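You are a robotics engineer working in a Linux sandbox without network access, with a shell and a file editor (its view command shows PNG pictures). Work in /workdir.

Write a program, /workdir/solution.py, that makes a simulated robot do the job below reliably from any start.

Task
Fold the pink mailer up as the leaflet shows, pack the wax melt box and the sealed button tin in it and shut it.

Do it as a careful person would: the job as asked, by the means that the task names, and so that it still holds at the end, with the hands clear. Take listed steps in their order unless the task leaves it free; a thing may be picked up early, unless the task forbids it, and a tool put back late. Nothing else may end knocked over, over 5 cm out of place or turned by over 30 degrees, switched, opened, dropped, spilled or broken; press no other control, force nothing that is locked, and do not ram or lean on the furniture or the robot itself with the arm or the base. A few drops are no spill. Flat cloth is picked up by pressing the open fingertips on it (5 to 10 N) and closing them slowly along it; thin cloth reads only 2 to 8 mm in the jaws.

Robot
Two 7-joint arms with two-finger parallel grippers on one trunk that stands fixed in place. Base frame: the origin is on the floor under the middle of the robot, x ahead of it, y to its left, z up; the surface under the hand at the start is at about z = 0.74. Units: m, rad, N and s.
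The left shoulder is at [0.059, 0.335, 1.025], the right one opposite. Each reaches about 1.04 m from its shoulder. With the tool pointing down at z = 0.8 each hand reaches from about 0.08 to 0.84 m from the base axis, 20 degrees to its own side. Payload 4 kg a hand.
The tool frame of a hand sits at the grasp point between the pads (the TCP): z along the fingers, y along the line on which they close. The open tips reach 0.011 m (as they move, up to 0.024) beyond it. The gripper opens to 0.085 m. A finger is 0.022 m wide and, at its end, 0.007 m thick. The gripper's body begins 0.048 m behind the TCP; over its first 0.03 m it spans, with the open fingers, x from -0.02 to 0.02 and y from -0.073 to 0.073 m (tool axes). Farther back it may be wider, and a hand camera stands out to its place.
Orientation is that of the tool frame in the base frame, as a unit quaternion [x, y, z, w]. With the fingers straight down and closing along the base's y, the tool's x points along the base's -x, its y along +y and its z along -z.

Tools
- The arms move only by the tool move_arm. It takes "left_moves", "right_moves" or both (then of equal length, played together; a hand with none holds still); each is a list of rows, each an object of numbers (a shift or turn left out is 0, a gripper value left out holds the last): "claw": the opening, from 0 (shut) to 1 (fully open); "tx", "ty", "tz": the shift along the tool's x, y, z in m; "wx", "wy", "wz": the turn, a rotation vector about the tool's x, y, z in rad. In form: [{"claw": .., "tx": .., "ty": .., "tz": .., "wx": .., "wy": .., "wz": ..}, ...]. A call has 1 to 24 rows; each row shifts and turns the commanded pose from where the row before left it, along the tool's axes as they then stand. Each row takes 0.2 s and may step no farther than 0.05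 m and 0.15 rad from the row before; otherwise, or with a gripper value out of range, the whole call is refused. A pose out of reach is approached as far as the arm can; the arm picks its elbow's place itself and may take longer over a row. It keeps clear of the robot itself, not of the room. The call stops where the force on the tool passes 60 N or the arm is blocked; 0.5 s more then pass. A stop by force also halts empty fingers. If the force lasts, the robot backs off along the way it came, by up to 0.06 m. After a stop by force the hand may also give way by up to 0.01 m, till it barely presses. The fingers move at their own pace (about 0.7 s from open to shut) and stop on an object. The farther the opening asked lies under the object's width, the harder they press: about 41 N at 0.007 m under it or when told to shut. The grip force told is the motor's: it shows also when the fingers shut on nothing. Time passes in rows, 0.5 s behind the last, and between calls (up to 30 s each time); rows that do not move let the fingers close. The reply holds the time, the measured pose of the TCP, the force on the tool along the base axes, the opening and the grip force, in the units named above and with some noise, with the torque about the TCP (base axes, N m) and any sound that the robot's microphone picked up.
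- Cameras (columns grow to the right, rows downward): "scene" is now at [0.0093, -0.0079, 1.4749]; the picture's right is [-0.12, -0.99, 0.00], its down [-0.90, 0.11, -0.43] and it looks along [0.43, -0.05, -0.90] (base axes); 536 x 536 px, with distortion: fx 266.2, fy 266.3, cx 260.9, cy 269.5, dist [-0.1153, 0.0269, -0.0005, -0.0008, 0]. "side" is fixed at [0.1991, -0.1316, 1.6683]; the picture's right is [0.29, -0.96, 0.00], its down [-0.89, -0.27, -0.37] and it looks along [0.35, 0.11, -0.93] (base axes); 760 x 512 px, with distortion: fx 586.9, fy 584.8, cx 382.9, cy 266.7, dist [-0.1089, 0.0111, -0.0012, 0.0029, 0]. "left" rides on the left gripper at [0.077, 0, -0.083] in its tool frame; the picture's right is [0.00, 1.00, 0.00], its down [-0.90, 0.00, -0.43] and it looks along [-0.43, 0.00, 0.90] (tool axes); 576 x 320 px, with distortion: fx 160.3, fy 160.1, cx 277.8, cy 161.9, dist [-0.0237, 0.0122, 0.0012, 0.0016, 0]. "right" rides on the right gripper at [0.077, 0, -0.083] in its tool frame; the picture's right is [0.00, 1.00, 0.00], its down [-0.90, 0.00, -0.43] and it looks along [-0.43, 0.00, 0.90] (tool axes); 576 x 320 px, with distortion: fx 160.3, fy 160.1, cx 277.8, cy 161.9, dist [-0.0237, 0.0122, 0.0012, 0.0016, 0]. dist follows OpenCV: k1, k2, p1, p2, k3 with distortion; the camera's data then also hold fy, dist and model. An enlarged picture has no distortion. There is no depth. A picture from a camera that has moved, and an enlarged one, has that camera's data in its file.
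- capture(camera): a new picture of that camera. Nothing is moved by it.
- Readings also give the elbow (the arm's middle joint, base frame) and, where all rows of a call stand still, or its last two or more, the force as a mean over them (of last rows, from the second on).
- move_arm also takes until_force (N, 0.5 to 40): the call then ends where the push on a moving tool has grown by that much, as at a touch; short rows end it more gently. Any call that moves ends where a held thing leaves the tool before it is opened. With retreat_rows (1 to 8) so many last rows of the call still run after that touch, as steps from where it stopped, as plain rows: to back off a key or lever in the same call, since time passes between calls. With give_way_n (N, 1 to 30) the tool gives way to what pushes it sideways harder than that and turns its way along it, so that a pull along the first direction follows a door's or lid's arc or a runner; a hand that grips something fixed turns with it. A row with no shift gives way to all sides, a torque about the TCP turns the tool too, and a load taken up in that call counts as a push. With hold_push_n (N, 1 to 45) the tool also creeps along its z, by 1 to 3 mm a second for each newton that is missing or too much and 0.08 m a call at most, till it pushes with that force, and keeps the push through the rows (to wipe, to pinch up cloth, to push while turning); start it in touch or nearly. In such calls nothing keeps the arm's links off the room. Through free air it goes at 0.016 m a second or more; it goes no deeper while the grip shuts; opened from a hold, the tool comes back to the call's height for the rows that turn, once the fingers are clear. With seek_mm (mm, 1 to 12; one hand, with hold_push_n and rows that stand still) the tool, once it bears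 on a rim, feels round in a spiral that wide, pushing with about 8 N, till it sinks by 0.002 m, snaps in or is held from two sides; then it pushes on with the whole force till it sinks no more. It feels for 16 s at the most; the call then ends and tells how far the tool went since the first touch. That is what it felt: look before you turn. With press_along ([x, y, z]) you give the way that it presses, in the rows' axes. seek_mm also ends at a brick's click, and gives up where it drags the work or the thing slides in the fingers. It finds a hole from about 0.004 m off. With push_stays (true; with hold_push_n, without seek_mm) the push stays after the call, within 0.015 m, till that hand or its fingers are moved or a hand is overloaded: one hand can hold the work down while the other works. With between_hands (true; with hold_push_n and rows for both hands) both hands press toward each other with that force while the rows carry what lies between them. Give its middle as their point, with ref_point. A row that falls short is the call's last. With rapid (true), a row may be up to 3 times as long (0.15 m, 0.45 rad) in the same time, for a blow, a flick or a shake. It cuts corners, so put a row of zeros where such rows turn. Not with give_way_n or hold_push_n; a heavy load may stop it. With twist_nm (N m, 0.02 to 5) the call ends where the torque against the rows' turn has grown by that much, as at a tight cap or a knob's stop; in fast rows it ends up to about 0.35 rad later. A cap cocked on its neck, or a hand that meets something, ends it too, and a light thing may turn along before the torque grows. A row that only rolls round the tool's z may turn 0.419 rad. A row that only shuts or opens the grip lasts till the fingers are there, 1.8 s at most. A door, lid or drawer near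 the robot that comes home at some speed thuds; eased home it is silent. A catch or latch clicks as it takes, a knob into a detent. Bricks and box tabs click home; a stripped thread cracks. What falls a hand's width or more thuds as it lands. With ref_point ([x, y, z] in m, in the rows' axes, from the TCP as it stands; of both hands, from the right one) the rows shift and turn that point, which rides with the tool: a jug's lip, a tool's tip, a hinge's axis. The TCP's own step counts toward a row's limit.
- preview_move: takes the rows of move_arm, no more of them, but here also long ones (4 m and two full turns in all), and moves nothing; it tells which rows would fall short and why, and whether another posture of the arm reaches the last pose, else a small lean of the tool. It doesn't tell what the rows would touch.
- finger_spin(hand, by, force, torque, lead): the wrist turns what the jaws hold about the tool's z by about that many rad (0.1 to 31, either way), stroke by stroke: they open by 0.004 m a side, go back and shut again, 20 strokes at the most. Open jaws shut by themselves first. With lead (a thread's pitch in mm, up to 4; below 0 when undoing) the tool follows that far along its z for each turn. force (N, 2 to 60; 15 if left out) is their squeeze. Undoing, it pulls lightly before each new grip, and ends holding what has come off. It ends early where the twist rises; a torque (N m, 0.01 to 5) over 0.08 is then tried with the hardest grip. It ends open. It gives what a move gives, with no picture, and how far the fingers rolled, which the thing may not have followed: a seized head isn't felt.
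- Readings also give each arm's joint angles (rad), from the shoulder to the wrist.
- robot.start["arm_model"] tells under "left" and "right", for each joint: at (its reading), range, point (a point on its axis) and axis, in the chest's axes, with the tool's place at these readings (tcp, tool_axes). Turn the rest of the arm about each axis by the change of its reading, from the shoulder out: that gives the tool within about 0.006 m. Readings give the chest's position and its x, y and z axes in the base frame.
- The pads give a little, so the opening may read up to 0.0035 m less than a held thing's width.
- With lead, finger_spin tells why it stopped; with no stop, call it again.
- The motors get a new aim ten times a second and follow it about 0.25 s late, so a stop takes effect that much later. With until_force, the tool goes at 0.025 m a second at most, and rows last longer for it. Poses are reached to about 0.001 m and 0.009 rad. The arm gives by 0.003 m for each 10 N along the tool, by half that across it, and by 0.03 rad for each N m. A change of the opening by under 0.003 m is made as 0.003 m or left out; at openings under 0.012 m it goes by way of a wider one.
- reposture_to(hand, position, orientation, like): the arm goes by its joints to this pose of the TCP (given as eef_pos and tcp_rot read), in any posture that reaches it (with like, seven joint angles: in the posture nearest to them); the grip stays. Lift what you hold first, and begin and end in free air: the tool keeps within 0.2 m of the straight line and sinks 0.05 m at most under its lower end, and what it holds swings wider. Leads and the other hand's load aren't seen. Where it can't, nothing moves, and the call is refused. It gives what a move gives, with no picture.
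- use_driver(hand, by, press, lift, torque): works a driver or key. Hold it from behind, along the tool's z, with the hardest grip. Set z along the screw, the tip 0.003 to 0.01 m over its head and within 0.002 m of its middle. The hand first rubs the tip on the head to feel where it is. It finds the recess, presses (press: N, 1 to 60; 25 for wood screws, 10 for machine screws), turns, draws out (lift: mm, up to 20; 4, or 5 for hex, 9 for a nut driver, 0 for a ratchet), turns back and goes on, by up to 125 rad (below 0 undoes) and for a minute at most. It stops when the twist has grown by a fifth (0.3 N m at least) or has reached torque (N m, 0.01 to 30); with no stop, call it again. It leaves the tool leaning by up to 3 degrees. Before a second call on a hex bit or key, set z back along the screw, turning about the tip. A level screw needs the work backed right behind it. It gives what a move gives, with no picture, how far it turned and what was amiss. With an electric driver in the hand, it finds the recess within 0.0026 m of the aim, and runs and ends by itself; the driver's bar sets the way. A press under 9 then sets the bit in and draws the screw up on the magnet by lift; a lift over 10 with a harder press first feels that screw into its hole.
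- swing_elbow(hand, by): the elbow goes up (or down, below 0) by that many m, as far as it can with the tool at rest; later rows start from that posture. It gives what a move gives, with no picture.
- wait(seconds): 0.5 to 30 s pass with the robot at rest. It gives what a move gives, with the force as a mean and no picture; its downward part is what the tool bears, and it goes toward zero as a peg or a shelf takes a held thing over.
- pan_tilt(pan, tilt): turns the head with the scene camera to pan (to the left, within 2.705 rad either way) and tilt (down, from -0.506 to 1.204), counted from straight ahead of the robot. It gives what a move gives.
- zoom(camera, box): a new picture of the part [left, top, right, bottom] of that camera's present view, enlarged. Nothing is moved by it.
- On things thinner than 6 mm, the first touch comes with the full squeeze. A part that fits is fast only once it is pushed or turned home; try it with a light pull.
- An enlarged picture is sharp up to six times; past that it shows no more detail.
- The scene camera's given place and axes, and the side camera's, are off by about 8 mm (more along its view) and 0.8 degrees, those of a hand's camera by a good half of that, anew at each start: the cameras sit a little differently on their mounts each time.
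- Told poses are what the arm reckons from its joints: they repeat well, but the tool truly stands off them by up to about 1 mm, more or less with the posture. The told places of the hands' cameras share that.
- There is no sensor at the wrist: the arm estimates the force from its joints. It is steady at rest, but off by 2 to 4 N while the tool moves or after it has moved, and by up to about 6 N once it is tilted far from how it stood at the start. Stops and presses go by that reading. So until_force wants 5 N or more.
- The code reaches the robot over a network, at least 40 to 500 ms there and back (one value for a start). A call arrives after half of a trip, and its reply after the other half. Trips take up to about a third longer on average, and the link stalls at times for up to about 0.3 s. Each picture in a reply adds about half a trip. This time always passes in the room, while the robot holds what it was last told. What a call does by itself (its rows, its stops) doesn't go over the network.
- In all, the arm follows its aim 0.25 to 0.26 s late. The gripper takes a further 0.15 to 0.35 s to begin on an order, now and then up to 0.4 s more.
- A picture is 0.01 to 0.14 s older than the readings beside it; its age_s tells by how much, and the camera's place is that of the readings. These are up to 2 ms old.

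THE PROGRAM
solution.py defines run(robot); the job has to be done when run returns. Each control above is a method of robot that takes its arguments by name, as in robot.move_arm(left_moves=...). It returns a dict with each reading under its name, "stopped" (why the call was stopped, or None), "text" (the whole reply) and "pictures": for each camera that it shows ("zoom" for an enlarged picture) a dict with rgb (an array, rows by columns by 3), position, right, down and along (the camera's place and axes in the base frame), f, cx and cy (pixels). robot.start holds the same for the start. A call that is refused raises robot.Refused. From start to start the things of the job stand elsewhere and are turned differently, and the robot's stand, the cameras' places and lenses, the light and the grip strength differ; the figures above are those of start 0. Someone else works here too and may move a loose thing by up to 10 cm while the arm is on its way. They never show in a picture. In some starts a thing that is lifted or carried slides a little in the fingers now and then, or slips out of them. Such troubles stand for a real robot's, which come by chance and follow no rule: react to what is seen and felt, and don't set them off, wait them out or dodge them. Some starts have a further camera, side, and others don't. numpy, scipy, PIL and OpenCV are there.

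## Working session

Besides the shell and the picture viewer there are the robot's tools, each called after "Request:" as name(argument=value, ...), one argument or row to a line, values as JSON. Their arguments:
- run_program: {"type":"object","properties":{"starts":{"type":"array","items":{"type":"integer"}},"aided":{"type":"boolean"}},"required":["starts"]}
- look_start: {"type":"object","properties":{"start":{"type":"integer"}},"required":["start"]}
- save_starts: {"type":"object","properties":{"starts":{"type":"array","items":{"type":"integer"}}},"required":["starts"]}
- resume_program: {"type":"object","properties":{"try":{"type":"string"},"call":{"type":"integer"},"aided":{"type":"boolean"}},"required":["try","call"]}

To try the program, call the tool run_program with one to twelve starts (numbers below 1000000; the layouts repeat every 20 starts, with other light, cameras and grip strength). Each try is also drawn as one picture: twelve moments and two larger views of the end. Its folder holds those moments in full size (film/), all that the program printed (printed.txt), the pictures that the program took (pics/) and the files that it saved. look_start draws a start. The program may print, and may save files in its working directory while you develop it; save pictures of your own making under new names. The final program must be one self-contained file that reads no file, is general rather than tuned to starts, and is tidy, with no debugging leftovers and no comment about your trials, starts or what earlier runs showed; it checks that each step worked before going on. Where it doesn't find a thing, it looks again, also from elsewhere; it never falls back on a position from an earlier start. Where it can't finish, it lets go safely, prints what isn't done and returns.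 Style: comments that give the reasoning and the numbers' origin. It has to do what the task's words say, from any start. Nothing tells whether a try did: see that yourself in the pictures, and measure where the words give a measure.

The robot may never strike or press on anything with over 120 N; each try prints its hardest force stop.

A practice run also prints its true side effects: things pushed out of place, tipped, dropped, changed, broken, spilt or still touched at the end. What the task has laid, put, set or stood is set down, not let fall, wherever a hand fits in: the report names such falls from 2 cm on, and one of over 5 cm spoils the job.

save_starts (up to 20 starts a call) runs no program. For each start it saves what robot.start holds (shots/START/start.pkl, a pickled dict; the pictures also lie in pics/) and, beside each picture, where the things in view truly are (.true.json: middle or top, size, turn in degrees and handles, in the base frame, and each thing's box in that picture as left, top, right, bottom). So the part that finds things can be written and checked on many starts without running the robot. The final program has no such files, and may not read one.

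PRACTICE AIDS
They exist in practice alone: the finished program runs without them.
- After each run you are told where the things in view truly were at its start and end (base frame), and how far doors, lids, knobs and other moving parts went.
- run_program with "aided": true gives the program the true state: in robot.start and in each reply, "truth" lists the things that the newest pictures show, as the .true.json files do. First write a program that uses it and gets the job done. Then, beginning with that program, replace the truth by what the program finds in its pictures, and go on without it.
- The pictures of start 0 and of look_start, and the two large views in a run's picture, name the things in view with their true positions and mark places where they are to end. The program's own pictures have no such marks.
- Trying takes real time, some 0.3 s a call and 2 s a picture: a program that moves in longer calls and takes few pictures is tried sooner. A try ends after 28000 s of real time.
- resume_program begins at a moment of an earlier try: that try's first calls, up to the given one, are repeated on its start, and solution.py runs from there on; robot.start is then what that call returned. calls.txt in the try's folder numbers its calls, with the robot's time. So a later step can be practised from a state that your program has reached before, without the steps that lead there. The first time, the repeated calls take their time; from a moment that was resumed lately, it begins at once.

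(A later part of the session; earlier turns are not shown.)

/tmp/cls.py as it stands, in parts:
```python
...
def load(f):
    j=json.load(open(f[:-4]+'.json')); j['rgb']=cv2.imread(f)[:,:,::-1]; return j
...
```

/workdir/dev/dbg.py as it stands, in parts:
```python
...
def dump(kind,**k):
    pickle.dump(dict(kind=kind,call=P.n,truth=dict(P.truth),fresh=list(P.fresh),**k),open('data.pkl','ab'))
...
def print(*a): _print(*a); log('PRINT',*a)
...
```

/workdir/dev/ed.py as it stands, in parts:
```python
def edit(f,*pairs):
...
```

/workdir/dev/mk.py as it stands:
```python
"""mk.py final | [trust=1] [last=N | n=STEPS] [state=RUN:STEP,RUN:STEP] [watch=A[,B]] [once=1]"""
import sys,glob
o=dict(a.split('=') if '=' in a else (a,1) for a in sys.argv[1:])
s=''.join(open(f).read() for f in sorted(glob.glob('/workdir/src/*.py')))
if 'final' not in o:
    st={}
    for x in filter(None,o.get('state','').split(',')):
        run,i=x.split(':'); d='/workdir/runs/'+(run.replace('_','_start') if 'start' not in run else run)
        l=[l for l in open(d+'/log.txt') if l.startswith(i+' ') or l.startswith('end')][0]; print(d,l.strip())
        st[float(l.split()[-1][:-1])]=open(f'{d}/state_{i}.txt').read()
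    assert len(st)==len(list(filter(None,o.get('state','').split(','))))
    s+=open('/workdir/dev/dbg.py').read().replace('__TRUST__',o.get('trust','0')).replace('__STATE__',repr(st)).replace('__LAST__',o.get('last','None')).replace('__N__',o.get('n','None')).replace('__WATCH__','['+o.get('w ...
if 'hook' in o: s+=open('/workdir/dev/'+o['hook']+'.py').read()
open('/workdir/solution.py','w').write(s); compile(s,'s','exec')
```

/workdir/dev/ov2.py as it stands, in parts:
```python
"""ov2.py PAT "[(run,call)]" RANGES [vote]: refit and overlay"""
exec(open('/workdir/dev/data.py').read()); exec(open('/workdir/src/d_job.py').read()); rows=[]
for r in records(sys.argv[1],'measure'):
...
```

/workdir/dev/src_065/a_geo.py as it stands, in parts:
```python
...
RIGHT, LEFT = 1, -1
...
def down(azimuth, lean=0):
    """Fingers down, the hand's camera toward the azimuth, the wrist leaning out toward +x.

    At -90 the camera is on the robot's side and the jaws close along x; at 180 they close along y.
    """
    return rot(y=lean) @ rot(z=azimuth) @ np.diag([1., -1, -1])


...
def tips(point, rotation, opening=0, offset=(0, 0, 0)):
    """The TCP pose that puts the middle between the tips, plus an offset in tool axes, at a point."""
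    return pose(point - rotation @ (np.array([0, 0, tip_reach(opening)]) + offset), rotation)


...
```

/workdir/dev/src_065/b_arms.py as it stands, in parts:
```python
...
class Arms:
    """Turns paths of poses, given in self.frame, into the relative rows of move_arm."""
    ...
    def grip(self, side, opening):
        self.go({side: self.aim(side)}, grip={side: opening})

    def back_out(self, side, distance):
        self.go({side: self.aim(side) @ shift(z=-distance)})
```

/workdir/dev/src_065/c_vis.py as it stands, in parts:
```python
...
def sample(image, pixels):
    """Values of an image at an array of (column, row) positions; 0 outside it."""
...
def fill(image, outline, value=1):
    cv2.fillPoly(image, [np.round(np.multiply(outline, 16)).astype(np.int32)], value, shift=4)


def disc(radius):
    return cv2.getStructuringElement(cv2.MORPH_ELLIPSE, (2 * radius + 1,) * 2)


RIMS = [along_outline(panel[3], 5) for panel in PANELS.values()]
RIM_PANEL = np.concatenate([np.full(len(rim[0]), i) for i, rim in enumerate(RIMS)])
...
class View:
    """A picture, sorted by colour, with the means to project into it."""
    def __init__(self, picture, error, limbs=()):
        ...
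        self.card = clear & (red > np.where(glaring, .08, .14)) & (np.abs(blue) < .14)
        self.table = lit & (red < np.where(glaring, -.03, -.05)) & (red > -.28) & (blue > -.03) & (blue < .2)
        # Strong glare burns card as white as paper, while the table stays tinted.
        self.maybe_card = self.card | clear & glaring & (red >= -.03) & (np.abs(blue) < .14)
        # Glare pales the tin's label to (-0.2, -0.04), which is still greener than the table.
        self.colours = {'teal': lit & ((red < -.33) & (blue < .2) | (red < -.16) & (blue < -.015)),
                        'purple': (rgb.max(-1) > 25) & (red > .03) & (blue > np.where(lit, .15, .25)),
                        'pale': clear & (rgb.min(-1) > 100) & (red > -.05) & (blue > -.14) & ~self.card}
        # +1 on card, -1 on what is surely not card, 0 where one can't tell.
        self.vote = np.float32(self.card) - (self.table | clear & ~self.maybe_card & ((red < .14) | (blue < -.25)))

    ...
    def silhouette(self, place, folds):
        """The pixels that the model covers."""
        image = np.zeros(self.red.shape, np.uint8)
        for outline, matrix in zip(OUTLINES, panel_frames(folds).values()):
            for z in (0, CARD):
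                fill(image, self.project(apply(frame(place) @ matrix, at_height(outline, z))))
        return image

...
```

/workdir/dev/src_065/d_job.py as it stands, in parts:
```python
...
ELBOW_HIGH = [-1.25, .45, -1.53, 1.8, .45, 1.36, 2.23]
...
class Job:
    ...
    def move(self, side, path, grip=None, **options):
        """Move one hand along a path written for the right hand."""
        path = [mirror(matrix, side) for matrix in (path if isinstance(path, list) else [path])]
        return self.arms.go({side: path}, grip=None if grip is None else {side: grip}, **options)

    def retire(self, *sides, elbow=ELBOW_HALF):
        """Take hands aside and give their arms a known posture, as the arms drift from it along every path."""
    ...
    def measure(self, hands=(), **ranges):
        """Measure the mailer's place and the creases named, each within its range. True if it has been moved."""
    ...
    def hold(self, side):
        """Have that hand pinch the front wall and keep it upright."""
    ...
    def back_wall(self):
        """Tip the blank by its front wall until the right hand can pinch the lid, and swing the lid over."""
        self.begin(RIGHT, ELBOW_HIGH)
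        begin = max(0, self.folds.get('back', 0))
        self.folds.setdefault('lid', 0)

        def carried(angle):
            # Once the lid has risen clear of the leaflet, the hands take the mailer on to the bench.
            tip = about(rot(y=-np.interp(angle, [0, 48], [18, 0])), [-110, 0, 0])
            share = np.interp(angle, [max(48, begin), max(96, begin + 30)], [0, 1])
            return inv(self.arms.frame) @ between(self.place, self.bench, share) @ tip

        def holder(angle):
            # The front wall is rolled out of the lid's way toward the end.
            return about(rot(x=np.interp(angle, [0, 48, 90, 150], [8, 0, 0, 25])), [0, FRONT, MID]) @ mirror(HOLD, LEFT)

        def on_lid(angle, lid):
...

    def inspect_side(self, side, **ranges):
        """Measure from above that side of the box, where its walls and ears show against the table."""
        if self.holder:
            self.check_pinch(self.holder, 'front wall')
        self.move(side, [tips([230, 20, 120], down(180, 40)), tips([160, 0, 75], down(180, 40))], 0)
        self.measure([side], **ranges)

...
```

```bash
cd /workdir; cp -r src /tmp/srcA; python3 - <<'E'
s=open('/tmp/srcA/c_vis.py').read()
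old="""        # +1 on card, -1 on what is surely not card, 0 where one can't tell.
        self.vote = np.float32(self.card) - ("""
new="""        # The leaflet's drawings are as pink as the card: within the outline of its paper, pink tells nothing.
        paper = np.uint8(clear & (red > -.05) & (red < .14) & (blue > -.25) & (blue < .1))
        paper = cv2.morphologyEx(cv2.morphologyEx(paper, cv2.MORPH_OPEN, disc(2)), cv2.MORPH_CLOSE, disc(4))
        leaflet = np.zeros_like(paper)
        for contour in cv2.findContours(paper, cv2.RETR_EXTERNAL, cv2.CHAIN_APPROX_SIMPLE)[0]:
            if cv2.contourArea(contour) > .01 * paper.size:
                fill(leaflet, cv2.convexHull(contour)[:, 0])
        self.leaflet = leaflet
        # +1 on card, -1 on what is surely not card, 0 where one can't tell.
        self.vote = np.float32(self.card & (leaflet == 0)) - ("""
assert old in s
open('/tmp/srcA/c_vis.py','w').write(s.replace(old,new))
E
cat > /tmp/lm.py <<'E'
import sys,glob,pickle,random
for f in('a_geo','b_arms','c_vis'): exec(open(f'{sys.argv[1]}/{f}.py').read())
def recs(d):
    f=open(d,'rb')
    while True:
        try: r=pickle.load(f)
        except EOFError: return
        if r.get('kind')=='measure': yield r
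R=[]
for d in sorted(glob.glob('/workdir/runs/057*/data.pkl'))+sorted(glob.glob('/workdir/runs/049*/data.pkl')):
    rs=[r for r in recs(d) if r['ranges'] and len(r['views'])>1]
    R+=[rs[i] for i in random.Random(d+sys.argv[2]).sample(range(len(rs)),1)]
R=list(recs('/workdir/runs/070_start6001/data.pkl'))+R
tiles=[]
for r in R[:20]:
    row=[]
    for a in r['views'][:2]:
        v=View(*a); im=a[0]['rgb'].copy(); cv2.drawContours(im,cv2.findContours(v.leaflet,cv2.RETR_LIST,cv2.CHAIN_APPROX_NONE)[0],-1,(0,255,0),3)
        row.append(cv2.resize(im,(int(im.shape[1]*180/im.shape[0]) if im.shape[0]==320 else 180,180)))
    tiles.append(np.hstack(row))
cv2.imwrite('/workdir/dev/v.png',np.vstack([np.hstack(tiles[i:i+4]) for i in range(0,20,4)])[:,:,::-1])
E
python3 /tmp/lm.py /tmp/srcA a
```

```text
(no output)
```

View /workdir/dev/v.png

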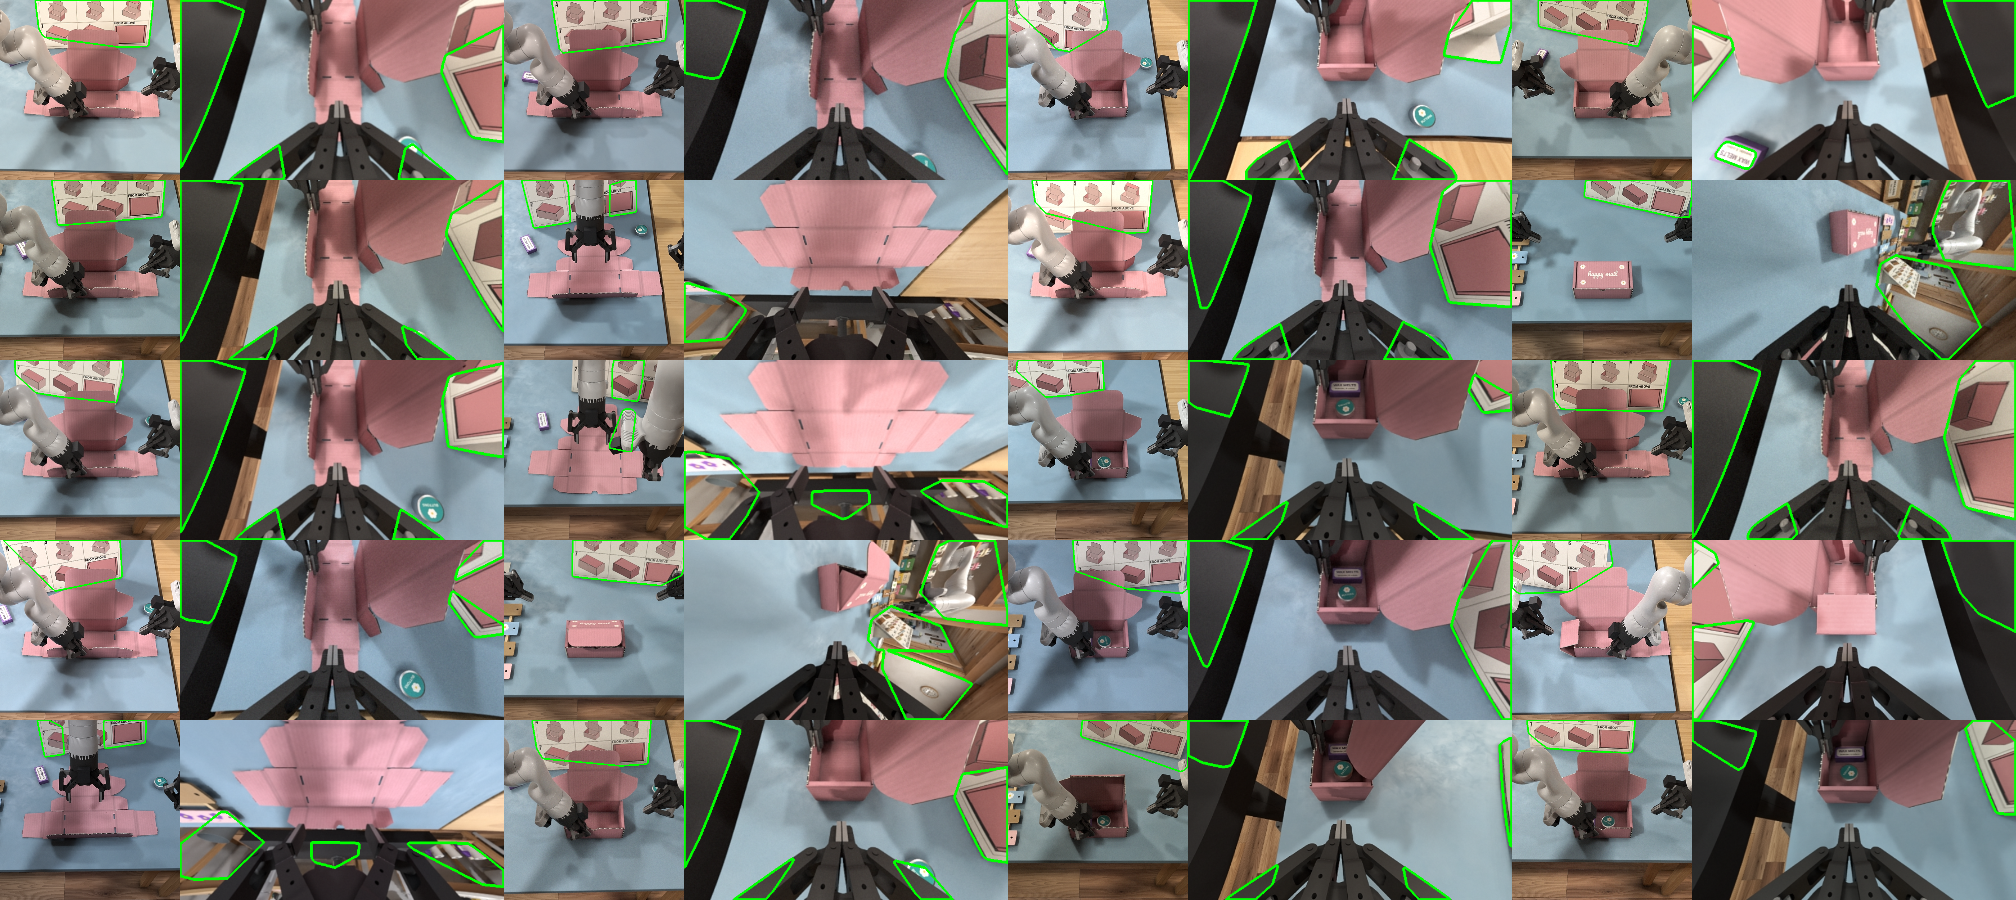

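```bash
cd /workdir; rm -rf /tmp/srcB; cp -r src /tmp/srcB; python3 - <<'E'
s=open('/tmp/srcB/c_vis.py').read()
old="""        # +1 on card, -1 on what is surely not card, 0 where one can't tell.
        self.vote = np.float32(self.card) - ("""
new="""        # The leaflet's drawings are as pink as the card, so pink tells nothing where paper is nearer than table.
        paper = clear & (rgb.min(-1) > 90) & (red > -.05) & (red < .14) & (blue > -.25) & (blue < .1)
        on_table = distance_to(self.table) <= distance_to(paper)
        # +1 on card, -1 on what is surely not card, 0 where one can't tell.
        self.vote = np.float32(self.card & on_table) - ("""
assert old in s
s=s.replace(old,new).replace("RIMS = [",'''def distance_to(mask):
    """How far each pixel is from a patch of the mask; lines and specks are left out."""
    return cv2.distanceTransform(1 - cv2.morphologyEx(np.uint8(mask), cv2.MORPH_OPEN, disc(2)), cv2.DIST_L2, 3)


RIMS = [''')
open('/tmp/srcB/c_vis.py','w').write(s)
E
cat > /tmp/mg.py <<'E'
import os; os.environ['OMP_NUM_THREADS']=os.environ['OPENBLAS_NUM_THREADS']='1'
import sys,pickle,glob,time,numpy as np,cv2
cv2.setNumThreads(1)
from multiprocessing import Pool
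from collections import defaultdict
def env(d):
    g={}
    for f in sorted(glob.glob(d+'/*.py')): exec(open(f).read(),g)
    return g
V=sys.argv[2].split(','); G=[env(d) for d in V]
def recs(d):
    f=open(d,'rb')
    while True:
        try: r=pickle.load(f)
        except EOFError: return
        if r.get('kind')=='measure' and r['ranges']: yield r
def work(d):
    out=[]
    for r in recs(d):
        place,folds=r['before']; T=r['truth']; t=T['pink mailer']
        if 'pink mailer' in r['fresh']: place=np.array([t['centre'][0]*1000,t['centre'][1]*1000,t['yaw']])
        folds={**folds,**{n:T[n]['now'] for n in r['ranges'] if n in r['fresh']}}
        vs=[[g['View'](*a) for a in r['views']] for g in G]
        for n,(lo,hi) in r['ranges'].items():
            if n not in r['fresh']: continue
            A=np.arange(lo,hi+1,4.); S=np.zeros((len(G),len(A)))
            for k,v in enumerate(vs[0]):
                px=(np.linalg.norm(G[0]['frame'](place)[:3,3]-v.origin)/v.focal[0])**2
                for i,a in enumerate(A):
                    s=v.silhouette(place,{**folds,n:a})>0
                    for j in range(len(G)): S[j,i]+=vs[j][k].vote[s].sum()*px
            out.append((d.split('/')[-2],r['call'],r['step'],n,T[n]['now'],A,S))
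    return out
if __name__=='__main__':
    ds=sum((sorted(glob.glob(f'/workdir/runs/{p}*/data.pkl')) for p in sys.argv[1].split(',')),[])
    with Pool(2) as p: R=sum(p.map(work,ds,1),[])
    pickle.dump(R,open('/tmp/mg.pkl','wb'))
    g=defaultdict(list)
    for run,call,step,n,t,A,S in R:
        near,far=np.abs(A-t)<=8,np.abs(A-t)>22
        if near.any() and far.any(): g[(step,n)].append(S[:,near].max(1)-S[:,far].max(1))
    for k,m in sorted(g.items()):
        m=np.array(m); print('%-22s %-16s %3d'%(*k,len(m)),*['| min %6.0f p10 %6.0f med %6.0f'%(m[:,j].min(),*np.percentile(m[:,j],[10,50])) for j in range(len(G))])
E
time timeout 570 python3 /tmp/mg.py 070,057,058,049 /workdir/src,/tmp/srcA,/tmp/srcB
```

```text
fold the back wall     back              24 | min   -364 p10   2025 med   7256 | min  -2927 p10   2255 med  15675 | min   8747 p10  10774 med  13562
fold the front wall    front             48 | min   2151 p10   2395 med   5489 | min   2151 p10   2395 med   5489 | min   2030 p10   2365 med   5489
fold the left ears     back              24 | min  -1139 p10   3555 med  51027 | min  -1378 p10   3513 med  44829 | min   6726 p10   8909 med  15431
fold the left ears     left back ear     24 | min     -7 p10     13 med     64 | min     -7 p10     13 med     64 | min     -7 p10     11 med     63
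fold the left ears     left front ear    24 | min    -31 p10    -15 med      0 | min    -31 p10    -15 med      0 | min    -31 p10    -15 med      0
fold the right ears    back              24 | min   1730 p10   3621 med  53113 | min   1366 p10   4037 med  46520 | min   7035 p10  10516 med  18883
fold the right ears    right back ear    24 | min    -65 p10     -4 med     39 | min    -65 p10     -4 med     39 | min    -65 p10     -4 med     39
fold the right ears    right front ear   24 | min    -14 p10     -8 med      0 | min    -14 p10     -8 med      0 | min    -14 p10     -8 med      0
fold the wings         left wing          9 | min   1413 p10   1460 med   1715 | min   1413 p10   1460 med   1715 | min   1480 p10   1542 med   1759
fold the wings         right wing         6 | min -20897 p10 -17817 med  -5161 | min -20897 p10 -18508 med  -6677 | min -23057 p10 -21152 med  -7732
lock the left wall     back               5 | min  44223 p10  47153 med  54792 | min  40818 p10  43614 med  50446 | min  12504 p10  14316 med  21008
lock the left wall     left outer        30 | min   4145 p10   4484 med   4776 | min   4145 p10   4484 med   4776 | min   4145 p10   4484 med   4776
lock the right wall    back               1 | min   6480 p10   6480 med   6480 | min   9157 p10   9157 med   9157 | min  17065 p10  17065 med  17065
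lock the right wall    right front ear    1 | min      0 p10      0 med      0 | min      0 p10      0 med      0 | min      0 p10      0 med      0
lock the right wall    right outer       23 | min   2731 p10   3888 med   4411 | min   2731 p10   3888 med   4411 | min   2731 p10   3888 med   4411
probe                  back               1 | min  -3551 p10  -3551 med  -3551 | min   -473 p10   -473 med   -473 | min  11146 p10  11146 med  11146
shut the lid           lid                3 | min  10954 p10  11611 med  14239 | min  10954 p10  11611 med  14239 | min  10954 p10  11551 med  13935
real	1m30.236s
user	2m48.781s
sys	0m0.796s
```

```bash
cd /workdir; cat > /tmp/cmp2.py <<'E'
import os; os.environ['OMP_NUM_THREADS']=os.environ['OPENBLAS_NUM_THREADS']='1'
import sys,pickle,glob,time,numpy as np,cv2
cv2.setNumThreads(1)
from multiprocessing import Pool
def env(d):
    g={}
    for f in sorted(glob.glob(d+'/*.py')): exec(open(f).read(),g)
    return g
G={d:env(d) for d in sys.argv[2].split(',')}
def recs(d):
    f=open(d,'rb')
    while True:
        try: r=pickle.load(f)
        except EOFError: return
        if r.get('kind')=='measure': yield r
def burn(pic,target):
    if not target: return pic
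    rgb=pic['rgb'].astype(np.float32); b=cv2.GaussianBlur(rgb,(0,0),1)
    t=(b[...,2]-b[...,0]>20)&(b[...,2]-b[...,0]<60)&(b[...,1]>80)
    g=target/np.percentile(b[...,1][t],70)
    return {**pic,'rgb':np.clip(rgb*(max(g,1) if target>200 else min(g,1)),0,255).astype(np.uint8)}
def work(a):
    d,mode=a; out=[]
    for r in recs(d):
        if mode!='plain' and not r['ranges']: continue
        pics=[(burn(v[0],255*((mode=='scene' and i==0) or (mode=='hand' and i>0))+100*(mode=='dim')),*v[1:]) for i,v in enumerate(r['views'])]
        row=[]
        for k,g in G.items():
            j=g['Job'].__new__(g['Job']); j.arms=type('A',(),{})(); j.place,j.folds=r['before'][0].copy(),dict(r['before'][1]); j.holder=r['holder']
            if mode=='wrong':
                n,(lo,hi)=list(r['ranges'].items())[r['call']%len(r['ranges'])]; e=j.folds.get(n,0); j.folds[n]=lo+.2*(hi-lo) if e>(lo+hi)/2 else hi-.2*(hi-lo)
            vs=[g['View'](*a) for a in pics]; it=iter(vs[1:]); j.scene_view=lambda:vs[0]; j.hand_view=lambda s:next(it); e=0
            try: j.measure([0]*(len(vs)-1),**r['ranges'])
            except g['Failed']: e=1
            T=r['truth']; t=T['pink mailer']; dd=j.place-(t['centre'][0]*1000,t['centre'][1]*1000,t['yaw']); dd[2]=g['wrap'](dd[2])
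            if 'pink mailer' not in r['fresh']: dd*=0
            row.append((e,np.hypot(*dd[:2]),abs(dd[2]),{n:(j.folds[n],T[n]['now'] if n in r['fresh'] else np.nan) for n in r['ranges']}))
        out.append((d.split('/')[-2],r['call'],r['step'],mode,row))
    return out
if __name__=='__main__':
    ds=sum((sorted(glob.glob(f'/workdir/runs/{p}*/data.pkl')) for p in sys.argv[1].split(',')),[])
    with Pool(2) as p: R=sum(p.map(work,[(d,m) for m in sys.argv[3].split(',') for d in ds],1),[])
    pickle.dump(R,open('/tmp/cmp.pkl','wb'))
    for mode in sys.argv[3].split(','):
        for i,k in enumerate(G):
            rows=[r[4][i] for r in R if r[3]==mode]
            a=np.array([abs(x-y) for r in rows for x,y in r[3].values()]); a=a[a==a]
            print(mode,k,len(rows),'failed',sum(r[0] for r in rows),'place',np.percentile([r[1] for r in rows if not r[0]],[50,90,100]).round(1),'angles',np.percentile(a,[50,90,100]).round(1),'>12:',(a>12).sum())
    for r in R:
        n=r[4][1]; o=r[4][0]
        if n[0]!=o[0] or abs(n[1]-o[1])>1.5 or any(abs(n[3][k][0]-o[3][k][0])>6 for k in n[3]): print(r[0].replace('_start',':'),*r[1:4],'fail %d/%d'%(n[0],o[0]),'%.1f/%.1f'%(n[1],o[1]),*['%s %.0f (old %.0f) true %.0f'%(k,v[0],o[3][k][0],v[1]) for k,v in n[3].items() if abs(v[0]-o[3][k][0])>6])
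E
time timeout 575 python3 /tmp/cmp2.py 070,057,058,049 /workdir/src,/tmp/srcB plain
```

```text
plain /workdir/src 593 failed 0 place [1.  1.8 3.3] angles [ 1.1  5.8 58.5] >12: 2
plain /tmp/srcB 593 failed 0 place [1.  1.8 3.4] angles [ 1.   5.6 11. ] >12: 0
070:6001 64 probe plain fail 0/0 0.7/0.6 back 89 (old 30) true 89
057:18 275 fold the wings plain fail 0/0 1.0/1.0 right wing 93 (old 100) true nan
049:12 303 fold the wings plain fail 0/0 1.0/1.1 right wing 93 (old 100) true nan
049:35 106 fold the right ears plain fail 0/0 2.2/2.2 right back ear 97 (old 113) true 90
real	6m0.609s
user	11m23.412s
sys	0m1.652s
```

```bash
cd /workdir; (time timeout 3000 python3 /tmp/cmp2.py 070,057,058 /workdir/src,/tmp/srcB wrong,scene,hand,dim) > /tmp/c2.txt 2>&1; cat /tmp/c2.txt
```

```text
multiprocessing.pool.RemoteTraceback: 
"""
Traceback (most recent call last):
  File "/tmp/cmp2.py", line 26, in work
    pics=[(burn(v[0],255*((mode=='scene' and i==0) or (mode=='hand' and i>0))+100*(mode=='dim')),*v[1:]) for i,v in enumerate(r['views'])]
           ~~~~^^^^^^^^^^^^^^^^^^^^^^^^^^^^^^^^^^^^^^^^^^^^^^^^^^^^^^^^^^^^^^^^^^^^^^^^^^^^^^^^^
  File "/tmp/cmp2.py", line 20, in burn
    g=target/np.percentile(b[...,1][t],70)
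             ~~~~~~~~~~~~~^^^^^^^^^^^^^^^^
IndexError: index -1 is out of bounds for axis 0 with size 0
"""

The above exception was the direct cause of the following exception:

Traceback (most recent call last):
  File "/tmp/cmp2.py", line 42, in <module>
    with Pool(2) as p: R=sum(p.map(work,[(d,m) for m in sys.argv[3].split(',') for d in ds],1),[])
                             ~~~~~^^^^^^^^^^^^^^^^^^^^^^^^^^^^^^^^^^^^^^^^^^^^^^^^^^^^^^^^^^^^
IndexError: index -1 is out of bounds for axis 0 with size 0

real	8m3.762s
user	15m43.827s
sys	0m2.621s
```

```bash
cd /workdir; python3 - <<'E'
s=open('/tmp/cmp2.py').read()
s=s.replace("t=(b[...,2]-b[...,0]>20)&(b[...,2]-b[...,0]<60)&(b[...,1]>80)","t=list(G.values())[0]['View'](pic,np.zeros(6)).table")
open('/tmp/cmp2.py','w').write(s)
E
(time timeout 3000 python3 /tmp/cmp2.py 070,057,058 /workdir/dev/src_065,/tmp/srcB wrong,scene,hand,dim) > /tmp/c2.txt 2>&1 &
cp /tmp/srcB/c_vis.py src/c_vis.py
python3 - <<'E'
exec(open('/workdir/dev/ed.py').read())
edit('src/d_job.py',("""        self.begin(RIGHT, ELBOW_HIGH)
        begin = max(0, self.folds.get('back', 0))
        self.folds.setdefault('lid', 0)
""","""        self.begin(RIGHT, ELBOW_HIGH)
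        if 'back' in self.folds:  # a try that failed has left the lid somewhere on its way
            self.inspect_side(RIGHT, back=(0, 110), lid=(-42, 10))
            self.retire(RIGHT, elbow=ELBOW_HIGH)
        begin = self.folds.get('back', 0)
        self.folds.setdefault('lid', 0)
"""))
E
cat > dev/h_drop.py <<'E'

# lets go of the lid part way through the first swing
_go=Arms.go; _done=[0]
def go(s,paths,**k):
    if not _done[0] and len(paths)==2 and isinstance(paths[LEFT],list) and len(paths[LEFT])>15 and STEPN[0]==3:
        _done[0]=1; n={6001:9,12011:14}[6001 if J[0].room.front<240 else 12011]
        _go(s,{h:p[:n] for h,p in paths.items()},**k); s.grip(RIGHT,30); s.back_out(RIGHT,60)
        _go(s,{LEFT:paths[LEFT][n:]},**k); s.grip(RIGHT,0); return False
    return _go(s,paths,**k)
Arms.go=go
E
python3 dev/mk.py state=069_6001:3,069_12011:3 n=3 hook=h_drop
```

```text
/workdir/runs/069_start6001 end @62 109s
/workdir/runs/069_start12011 end @62 130s
```

Request:
resume_program(
  try="069_start6001",
  call=62,
  aided=true,
)

```text
start 6001: the program ran to its end; ended at 272 s after 69 calls; force stops 0; side effects: none; picture: runs/072_start6001/film.png
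truly, at the start (base frame, m): pink mailer middle [0.338, -0.014, 0.741], turned -67.0 degrees; wax melt box middle [0.642, 0.285, 0.748], turned -62.0 degrees; pink mailer inside top [0.342, -0.013, 0.743], turned -67.0 degrees; sealed button tin middle [0.59, -0.238, 0.748], turned -53.0 degrees; pink mailer right inner wall middle [0.414, -0.196, 0.741], turned to 0.0 degrees (shut 90.0, open 0.0); pink mailer left lid wing middle [0.453, 0.148, 0.741], turned to 0.0 degrees (shut 90.0, open 0.0); pink mailer right back ear middle [0.459, -0.087, 0.741], turned to 0.0 degrees (shut 90.0, open 0.0); pink mailer right wall top middle [0.4, -0.164, 0.741], turned to 0.0 degrees (shut 90.0, open 0.0); pink mailer right outer wall middle [0.386, -0.131, 0.741], turned to -0.0 degrees (shut 90.0, open 0.0); pink mailer right lid wing middle [0.534, -0.047, 0.741], turned to 0.0 degrees (shut 90.0, open 0.0); pink mailer left back ear middle [0.372, 0.122, 0.741], turned to 0.0 degrees (shut 90.0, open 0.0); pink mailer tuck flap middle [0.567, 0.081, 0.741], turned to -0.0 degrees (shut 90.0, open 0.0); pink mailer lid middle [0.494, 0.05, 0.741], turned to -0.0 degrees (shut 90.0, open 0.0); pink mailer right front ear middle [0.304, -0.151, 0.741], turned to -0.0 degrees (shut 90.0, open 0.0); pink mailer back wall middle [0.417, 0.018, 0.741], turned to -0.0 degrees (shut 90.0, open 0.0); blue daisy blotter middle [0.462, 0.462, 0.754], turned -90.0 degrees
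truly, at the end (base frame, m): pink mailer middle [0.442, -0.003, 0.755], turned -85.0 degrees; wax melt box middle [0.642, 0.285, 0.748], turned -62.0 degrees; pink mailer inside top [0.446, -0.003, 0.756], turned -85.0 degrees; sealed button tin middle [0.59, -0.238, 0.748], turned -53.0 degrees; corrugated card layer middle [0.379, 0.462, 0.754], turned -90.0 degrees; ribbed drying rack middle [0.421, 0.462, 0.746], turned -90.0 degrees; blue daisy blotter middle [0.462, 0.462, 0.754], turned -90.0 degrees; pink viola blotter middle [0.296, 0.462, 0.754], turned -90.0 degrees; corrugated card layer middle [0.545, 0.462, 0.754], turned -90.0 degrees; brass v letter middle [0.54, -0.477, 0.754], turned -90.0 degrees; pink mailer left inner wall middle [0.425, 0.193, 0.756], turned to 1.0 degrees (shut 90.0, open 0.0); pink mailer right inner wall middle [0.459, -0.199, 0.755], turned to -0.0 degrees (shut 90.0, open 0.0); pink mailer right front ear middle [0.392, -0.121, 0.798], turned to -0.6 degrees (shut 90.0, open 0.0); brass k letter middle [0.54, -0.527, 0.754], turned -90.0 degrees; pink mailer left wall top middle [0.428, 0.158, 0.755], turned to 0.9 degrees (shut 90.0, open 0.0); pink mailer right wall top middle [0.456, -0.164, 0.755], turned to -0.1 degrees (shut 90.0, open 0.0)
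truly, parts that move: pink mailer right inner wall turns from 90 (shut) to 0 (open) degrees: 0 at the start, 0 to 0 on the way, -0 at the end; pink mailer left lid wing turns from 90 (shut) to 0 (open) degrees: 0 at the start, 0 to 1.2 on the way, 1.2 at the end; pink mailer right back ear turns from 90 (shut) to 0 (open) degrees: 0 at the start, 0 to 0.1 on the way, 0 at the end; pink mailer right wall top turns from 90 (shut) to 0 (open) degrees: 0 at the start, -0.1 to 0 on the way, -0.1 at the end; pink mailer right outer wall turns from 90 (shut) to 0 (open) degrees: -0 at the start, -0 to 1.5 on the way, 0.1 at the end; pink mailer right lid wing turns from 90 (shut) to 0 (open) degrees: 0 at the start, 0 to 4.9 on the way, 0.9 at the end; pink mailer left back ear turns from 90 (shut) to 0 (open) degrees: 0 at the start, 0 to 1.4 on the way, 1.2 at the end; pink mailer tuck flap turns from 90 (shut) to 0 (open) degrees: -0 at the start, -0 to -0 on the way, -0 at the end
fold the back wall: the right hand does not hold the lid
fold the back wall: the left hand does not hold the front wall
fold the back wall: the left hand does not hold the front wall
fold the back wall: the left hand does not hold the front wall
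Not done: fold the back wall
```

```bash
cd /workdir; cat runs/072*/log.txt; cat /tmp/c2.txt
```

```text
3 fold the back wall @62 0s
  68 M(408,-5.5,-88) err(-0.8,-0.5,0.0)  
PRINT fold the back wall: the right hand does not hold the lid
  83 withdraw 
  96 M(452,2.6,-91) err(15,-5.4,-0.4)! [back 18] [front 64] [Lbe 1] [lid 3] [Rbe 0] lid3  
PRINT fold the back wall: the left hand does not hold the front wall
  98 withdraw 
  108 M(456,0.1,-86) err(13,3.1,-0.7)! [back 17] [front 58] [Lbe 1] [lid 3] [Rbe 0] lid3 MOVED 
  111 M(456,-0.2,-86) err(13,2.8,-0.7)! [back 17] [front 58] [Lbe 1] [lid 3] [Rbe 0] lid3  
PRINT fold the back wall: the left hand does not hold the front wall
  113 withdraw 
  123 M(457,0.0,-86) err(14,3.0,-0.5)! [back 18] [front 58] [Lbe 1] [lid 3] [Rbe 0] lid3  
PRINT fold the back wall: the left hand does not hold the front wall
  125 withdraw 
PRINT Not done: fold the back wall
```

```bash
cd /workdir; python3 - <<'E'
exec(open('/workdir/dev/ed.py').read())
edit('src/d_job.py',("""        self.begin(RIGHT, ELBOW_HIGH)
        if 'back' in self.folds:  # a try that failed has left the lid somewhere on its way
            self.inspect_side(RIGHT, back=(0, 110), lid=(-42, 10))
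            self.retire(RIGHT, elbow=ELBOW_HIGH)
        begin = self.folds.get('back', 0)
""","""        if 'lid' in self.folds:
            self.take_up_again()
        self.begin(RIGHT, ELBOW_HIGH)
        begin = self.folds.get('back', 0)
"""),("""    def inspect_side(self, side, **ranges):
""","""    def take_up_again(self):
        \"\"\"See how far a failed try has raised the back wall, and get hold of the front wall.

        Under about 35 degrees, the lid's weight rocks the mailer backward, so a fingertip holds it flat meanwhile.
        \"\"\"
        self.measure(back=(0, 110))
        self.inspect_side(RIGHT, back=(0, 110))
        self.move(RIGHT, [tips([135, 0, z], down(180, 40)) for z in (40, 0)], step=10)
        self.measure([RIGHT], back=(0, 110), lid=(-42, 10), front=(40, 95))
        self.hold(LEFT)
        self.arms.back_out(RIGHT, 130)

    def inspect_side(self, side, **ranges):
"""))
E
python3 dev/mk.py state=069_6001:3,069_12011:3 n=3 hook=h_drop; cat /tmp/c2.txt
```

```text
/workdir/runs/069_start6001 end @62 109s
/workdir/runs/069_start12011 end @62 130s
```

Request:
resume_program(
  try="069_start6001",
  call=62,
  aided=true,
)

```text
start 6001: the program ran to its end; ended at 339 s after 101 calls; force stops 0; side effects: order box front is still touched; picture: runs/073_start6001/film.png
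truly, at the start (base frame, m): pink mailer middle [0.338, -0.014, 0.741], turned -67.0 degrees; wax melt box middle [0.642, 0.285, 0.748], turned -62.0 degrees; pink mailer inside top [0.342, -0.013, 0.743], turned -67.0 degrees; sealed button tin middle [0.59, -0.238, 0.748], turned -53.0 degrees; pink mailer right inner wall middle [0.414, -0.196, 0.741], turned to 0.0 degrees (shut 90.0, open 0.0); pink mailer left lid wing middle [0.453, 0.148, 0.741], turned to 0.0 degrees (shut 90.0, open 0.0); pink mailer right back ear middle [0.459, -0.087, 0.741], turned to 0.0 degrees (shut 90.0, open 0.0); pink mailer right wall top middle [0.4, -0.164, 0.741], turned to 0.0 degrees (shut 90.0, open 0.0); pink mailer right outer wall middle [0.386, -0.131, 0.741], turned to -0.0 degrees (shut 90.0, open 0.0); pink mailer right lid wing middle [0.534, -0.047, 0.741], turned to 0.0 degrees (shut 90.0, open 0.0); pink mailer left back ear middle [0.372, 0.122, 0.741], turned to 0.0 degrees (shut 90.0, open 0.0); pink mailer tuck flap middle [0.567, 0.081, 0.741], turned to -0.0 degrees (shut 90.0, open 0.0); pink mailer lid middle [0.494, 0.05, 0.741], turned to -0.0 degrees (shut 90.0, open 0.0); pink mailer right front ear middle [0.304, -0.151, 0.741], turned to -0.0 degrees (shut 90.0, open 0.0); pink mailer back wall middle [0.417, 0.018, 0.741], turned to -0.0 degrees (shut 90.0, open 0.0); blue daisy blotter middle [0.462, 0.462, 0.754], turned -90.0 degrees
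truly, at the end (base frame, m): pink mailer middle [0.459, 0.001, 0.742], turned -91.0 degrees; wax melt box middle [0.642, 0.285, 0.748], turned -62.0 degrees; pink mailer inside top [0.463, 0.001, 0.743], turned -91.0 degrees; sealed button tin middle [0.596, -0.146, 0.748], turned -47.0 degrees; pink mailer front wall middle [0.406, 0.002, 0.774], turned to 89.7 degrees (shut 90.0, open 0.0); pink mailer right front ear middle [0.428, -0.089, 0.773], turned to 88.9 degrees (shut 90.0, open 0.0); pink mailer left inner wall middle [0.461, 0.198, 0.743], turned to 1.1 degrees (shut 90.0, open 0.0); pink mailer left wall top middle [0.461, 0.163, 0.742], turned to 1.0 degrees (shut 90.0, open 0.0); pink mailer left outer wall middle [0.46, 0.127, 0.742], turned to 0.1 degrees (shut 90.0, open 0.0); pink mailer right back ear middle [0.492, -0.091, 0.776], turned to 86.6 degrees (shut 90.0, open 0.0); pink mailer left front ear middle [0.431, 0.092, 0.773], turned to 89.3 degrees (shut 90.0, open 0.0); pink mailer left back ear middle [0.494, 0.092, 0.776], turned to 86.4 degrees (shut 90.0, open 0.0); pink mailer back wall middle [0.516, 0.0, 0.774], turned to 81.9 degrees (shut 90.0, open 0.0); pink mailer left lid wing middle [0.554, 0.106, 0.845], turned to 0.8 degrees (shut 90.0, open 0.0); pink mailer right outer wall middle [0.457, -0.125, 0.742], turned to 0.1 degrees (shut 90.0, open 0.0); pink mailer right wall top middle [0.457, -0.161, 0.742], turned to 0.4 degrees (shut 90.0, open 0.0)
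truly, parts that move: pink mailer right inner wall turns from 90 (shut) to 0 (open) degrees: 0 at the start, 0 to 0.1 on the way, 0 at the end; pink mailer left lid wing turns from 90 (shut) to 0 (open) degrees: 0 at the start, 0 to 1.2 on the way, 0.8 at the end; pink mailer right back ear turns from 90 (shut) to 0 (open) degrees: 0 at the start, -73.8 to 167.5 on the way, 86.6 at the end; pink mailer right wall top turns from 90 (shut) to 0 (open) degrees: 0 at the start, -0.1 to 0.5 on the way, 0.4 at the end; pink mailer right outer wall turns from 90 (shut) to 0 (open) degrees: -0 at the start, -0 to 1.8 on the way, 0.1 at the end; pink mailer right lid wing turns from 90 (shut) to 0 (open) degrees: 0 at the start, 0 to 4.8 on the way, 0.9 at the end; pink mailer left back ear turns from 90 (shut) to 0 (open) degrees: 0 at the start, -41.2 to 166.4 on the way, 86.4 at the end; pink mailer tuck flap turns from 90 (shut) to 0 (open) degrees: -0 at the start, -0 to -0 on the way, 0 at the end
fold the back wall: the right hand does not hold the lid
done
```

```bash
cd /workdir; cat runs/073*/log.txt; cat /tmp/c2.txt
```

```text
3 fold the back wall @62 0s
  68 M(408,-5.5,-88) err(-0.8,-0.5,0.0)  
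PRINT fold the back wall: the right hand does not hold the lid
  83 withdraw 
  93 M(449,7.8,-92) err(14,-0.2,0.1)! back=15/-0? MOVED 
  96 M(450,12,-92) err(15,4.4,0.1)! back=15/17 [front 64] [lid 3] [Rbe 0] lid3  
  99 M(433,7.5,-92) err(0.1,-1.5,0.1) back=38/17 lid=-27/3 front=69/64 [Lbe 1] [Rbe 0] MOVED 
  103 M(432,7.5,-92) err(-1.0,-1.5,0.4) [back 17] [Rbe 0]  
  127 M(456,1.4,-90) err(0.1,-0.6,-0.1) back=87/87 lid-30  
4 fold the right ears @127 253s
  141 M(456,1.0,-90) err(0.1,-1.0,-0.2) back=82/82 Rbe=92/87 Rfe=88/89  
5 fold the left ears @141 283s
  163 M(458,0.4,-91) err(-0.5,-0.6,0.1) back=82/82 Lbe=96/86 Lfe=86/89  
end @163 339s
PRINT done
wrong /workdir/dev/src_065 133 failed 0 place [1.  1.7 3.3] angles [ 0.9  6.4 58.5] >12: 5
wrong /tmp/srcB 133 failed 0 place [1.  1.7 3.4] angles [ 0.9  6.  55.4] >12: 4
scene /workdir/dev/src_065 133 failed 0 place [1.1 2.  3.3] angles [ 0.7  6.  58.5] >12: 1
scene /tmp/srcB 133 failed 0 place [1.1 2.  3.3] angles [ 0.7  6.  11.5] >12: 0
hand /workdir/dev/src_065 133 failed 0 place [1.1 1.8 2.9] angles [ 1.   5.7 58.7] >12: 2
hand /tmp/srcB 133 failed 0 place [1.1 1.8 3. ] angles [ 1.   5.7 10.8] >12: 0
dim /workdir/dev/src_065 133 failed 0 place [1.1 1.9 4.9] angles [ 1.   5.6 58.6] >12: 1
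dim /tmp/srcB 133 failed 0 place [1.1 1.8 4.7] angles [ 1.   5.2 12.5] >12: 1
070:6001 64 probe wrong fail 0/0 0.7/0.6 back 89 (old 30) true 89
057:13 309 fold the wings wrong fail 0/0 0.9/0.8 right wing 100 (old 93) true nan
057:26 317 fold the wings wrong fail 0/0 0.8/0.7 right wing 93 (old 100) true nan
070:6001 64 probe scene fail 0/0 1.0/0.5 back 89 (old 30) true 89
057:18 275 fold the wings scene fail 0/0 0.8/0.9 right wing 93 (old 100) true nan
070:6001 64 probe hand fail 0/0 0.8/0.7 back 89 (old 30) true 89
057:18 275 fold the wings hand fail 0/0 0.9/1.0 right wing 93 (old 100) true nan
057:29 352 fold the wings hand fail 0/0 1.1/1.1 left wing 98 (old 90) true 94
057:8 106 fold the back wall hand fail 0/0 0.8/1.1 back 87 (old 39) true 86
070:6001 64 probe dim fail 0/0 0.8/0.7 back 89 (old 30) true 89

real	8m55.892s
user	17m15.711s
sys	0m3.476s
```

```bash
cd /workdir; python3 - <<'E'
import pickle
for r in pickle.load(open('/tmp/cmp.pkl','rb')):
    n=r[4][1]
    if any(abs(x-y)>12 for x,y in n[3].values()): print(*r[:4],{k:(round(float(a)),b) for k,(a,b) in n[3].items()})
E
python3 dev/mk.py state=069_6001:3,069_12011:3 n=5 hook=h_drop
```

```text
057_start26 149 fold the left ears wrong {'back': (83, 83.0), 'left back ear': (91, 85.1), 'left front ear': (36, 89.4)}
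057_start27 149 fold the left ears wrong {'back': (83, 83.4), 'left back ear': (93, 88.3), 'left front ear': (39, 89.3)}
057_start29 158 fold the right ears wrong {'back': (82, 81.7), 'right back ear': (95, 88.1), 'right front ear': (32, 87.6)}
057_start31 128 fold the left ears wrong {'back': (82, 82.3), 'left back ear': (94, 85.8), 'left front ear': (44, 89.3)}
057_start31 128 fold the left ears dim {'back': (82, 82.3), 'left back ear': (98, 85.8), 'left front ear': (87, 89.3)}
/workdir/runs/069_start6001 end @62 109s
/workdir/runs/069_start12011 end @62 130s
```

Request:
resume_program(
  try="069_start12011",
  call=62,
  aided=true,
)

```text
start 12011: the program ran to its end; ended at 585 s after 169 calls; force stops 0; side effects: order box front is still touched; picture: runs/074_start12011/film.png
truly, at the start (base frame, m): pink mailer middle [0.416, 0.026, 0.741], turned -70.0 degrees; wax melt box middle [0.667, 0.277, 0.748], turned 98.0 degrees; pink mailer inside top [0.42, 0.028, 0.743], turned -70.0 degrees; sealed button tin middle [0.635, -0.232, 0.748], turned -180.0 degrees; pink mailer right inner wall middle [0.482, -0.159, 0.741], turned to 0.0 degrees (shut 90.0, open 0.0); pink mailer right wall top middle [0.47, -0.126, 0.741], turned to 0.0 degrees (shut 90.0, open 0.0); pink mailer right outer wall middle [0.458, -0.092, 0.741], turned to -0.0 degrees (shut 90.0, open 0.0); pink mailer right back ear middle [0.533, -0.052, 0.741], turned to 0.0 degrees (shut 90.0, open 0.0); pink mailer left lid wing middle [0.539, 0.183, 0.741], turned to 0.0 degrees (shut 90.0, open 0.0); pink mailer left back ear middle [0.457, 0.161, 0.741], turned to 0.0 degrees (shut 90.0, open 0.0); pink mailer right front ear middle [0.375, -0.108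, 0.741], turned to -0.0 degrees (shut 90.0, open 0.0); pink mailer left inner wall middle [0.35, 0.212, 0.741], turned to 0.0 degrees (shut 90.0, open 0.0); pink mailer left wall top middle [0.362, 0.179, 0.741], turned to 0.0 degrees (shut 90.0, open 0.0); pink mailer left outer wall middle [0.374, 0.145, 0.741], turned to -0.0 degrees (shut 90.0, open 0.0); pink mailer right lid wing middle [0.61, -0.017, 0.741], turned to 0.0 degrees (shut 90.0, open 0.0); pink mailer lid middle [0.575, 0.083, 0.741], turned to -0.0 degrees (shut 90.0, open 0.0)
truly, at the end (base frame, m): pink mailer middle [0.447, 0.0, 0.742], turned -91.0 degrees; wax melt box middle [0.667, 0.277, 0.748], turned 98.0 degrees; pink mailer inside top [0.451, 0.0, 0.743], turned -91.0 degrees; sealed button tin middle [0.635, -0.232, 0.748], turned -180.0 degrees; pink mailer front wall middle [0.395, 0.001, 0.774], turned to 89.9 degrees (shut 90.0, open 0.0); pink mailer left front ear middle [0.419, 0.09, 0.773], turned to 89.5 degrees (shut 90.0, open 0.0); pink mailer left inner wall middle [0.449, 0.086, 0.774], turned to 86.4 degrees (shut 90.0, open 0.0); pink mailer left wall top middle [0.449, 0.09, 0.806], turned to 93.0 degrees (shut 90.0, open 0.0); pink mailer left outer wall middle [0.449, 0.093, 0.774], turned to 89.6 degrees (shut 90.0, open 0.0); pink mailer right wall top middle [0.446, -0.09, 0.807], turned to 93.0 degrees (shut 90.0, open 0.0); pink mailer right outer wall middle [0.445, -0.094, 0.775], turned to 89.6 degrees (shut 90.0, open 0.0); pink mailer left back ear middle [0.478, 0.089, 0.773], turned to 89.5 degrees (shut 90.0, open 0.0); pink mailer right inner wall middle [0.446, -0.087, 0.775], turned to 86.4 degrees (shut 90.0, open 0.0); pink mailer right lid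 wing middle [0.525, -0.107, 0.85], turned to -0.2 degrees (shut 90.0, open 0.0); pink mailer right back ear middle [0.475, -0.091, 0.773], turned to 89.5 degrees (shut 90.0, open 0.0); pink mailer right front ear middle [0.416, -0.09, 0.773], turned to 89.5 degrees (shut 90.0, open 0.0)
truly, parts that move: pink mailer right inner wall turns from 90 (shut) to 0 (open) degrees: 0 at the start, 0 to 109.8 on the way, 86.4 at the end; pink mailer right wall top turns from 90 (shut) to 0 (open) degrees: 0 at the start, 0 to 99.4 on the way, 93 at the end; pink mailer right outer wall turns from 90 (shut) to 0 (open) degrees: -0 at the start, -0 to 90.4 on the way, 89.6 at the end; pink mailer right back ear turns from 90 (shut) to 0 (open) degrees: 0 at the start, -73 to 167.2 on the way, 89.5 at the end; pink mailer left lid wing turns from 90 (shut) to 0 (open) degrees: 0 at the start, 0 to 1.3 on the way, 0.6 at the end; pink mailer left back ear turns from 90 (shut) to 0 (open) degrees: 0 at the start, -40.8 to 171.6 on the way, 89.5 at the end; pink mailer right front ear turns from 90 (shut) to 0 (open) degrees: -0 at the start, -3.9 to 170.7 on the way, 89.5 at the end; pink mailer left inner wall turns from 90 (shut) to 0 (open) degrees: 0 at the start, 0 to 99.4 on the way, 86.4 at the end
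fold the back wall: the right hand does not hold the lid
done
```

```bash
cd /workdir; cat runs/074*/log.txt
```

```text
3 fold the back wall @62 0s
  68 M(439,1.8,-89) err(-1.4,-0.2,0.0)  
PRINT fold the back wall: the right hand does not hold the lid
  83 withdraw 
  93 M(454,0.0,-90) err(-1.2,0.0,-0.5) back=55/0?  
  96 M(453,-0.1,-91) err(-1.6,-0.1,-0.6) back=53/39 [front 65] [lid -1] [Rbe 0] lid-1  
  99 M(453,-0.6,-90) err(-1.9,-0.6,-0.5) back=48/39 lid=-13/-1 front=68/65 [Lbe 1] [Rbe 0]  
  103 M(453,0.1,-90) err(-2.1,0.1,-0.4) [Rbe 0]  
  127 M(453,-1.1,-91) err(-1.2,-1.1,-0.7) back=88/88 lid-30  
4 fold the right ears @127 300s
  141 M(453,-1.0,-91) err(-0.8,-1.0,-0.8) back=82/81 Rbe=93/88 Rfe=88/90  
5 fold the left ears @141 334s
  163 M(450,-0.2,-91) err(-0.8,-0.2,0.2) back=81/82 Lbe=95/91 Lfe=89/88  
6 lock the left wall @163 398s
  165 nudge 
   182> heard: click, click | stopped in row 3 (left hand): the held thing left the tool; the commanded pose is now the 
  195 M(447,0.8,-91) err(-0.5,-0.2,0.4) back=88/88 Louter=90/90 lid-31  
7 lock the right wall @195 498s
   219> stopped in row 3 (right hand): the held thing left the tool; the commanded pose is now the
   221> heard: click, click
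  231 M(446,-2.3,-91) err(-1.5,-2.3,-0.0) back=89/88? Router=91/90  
end @231 584s
PRINT done
```

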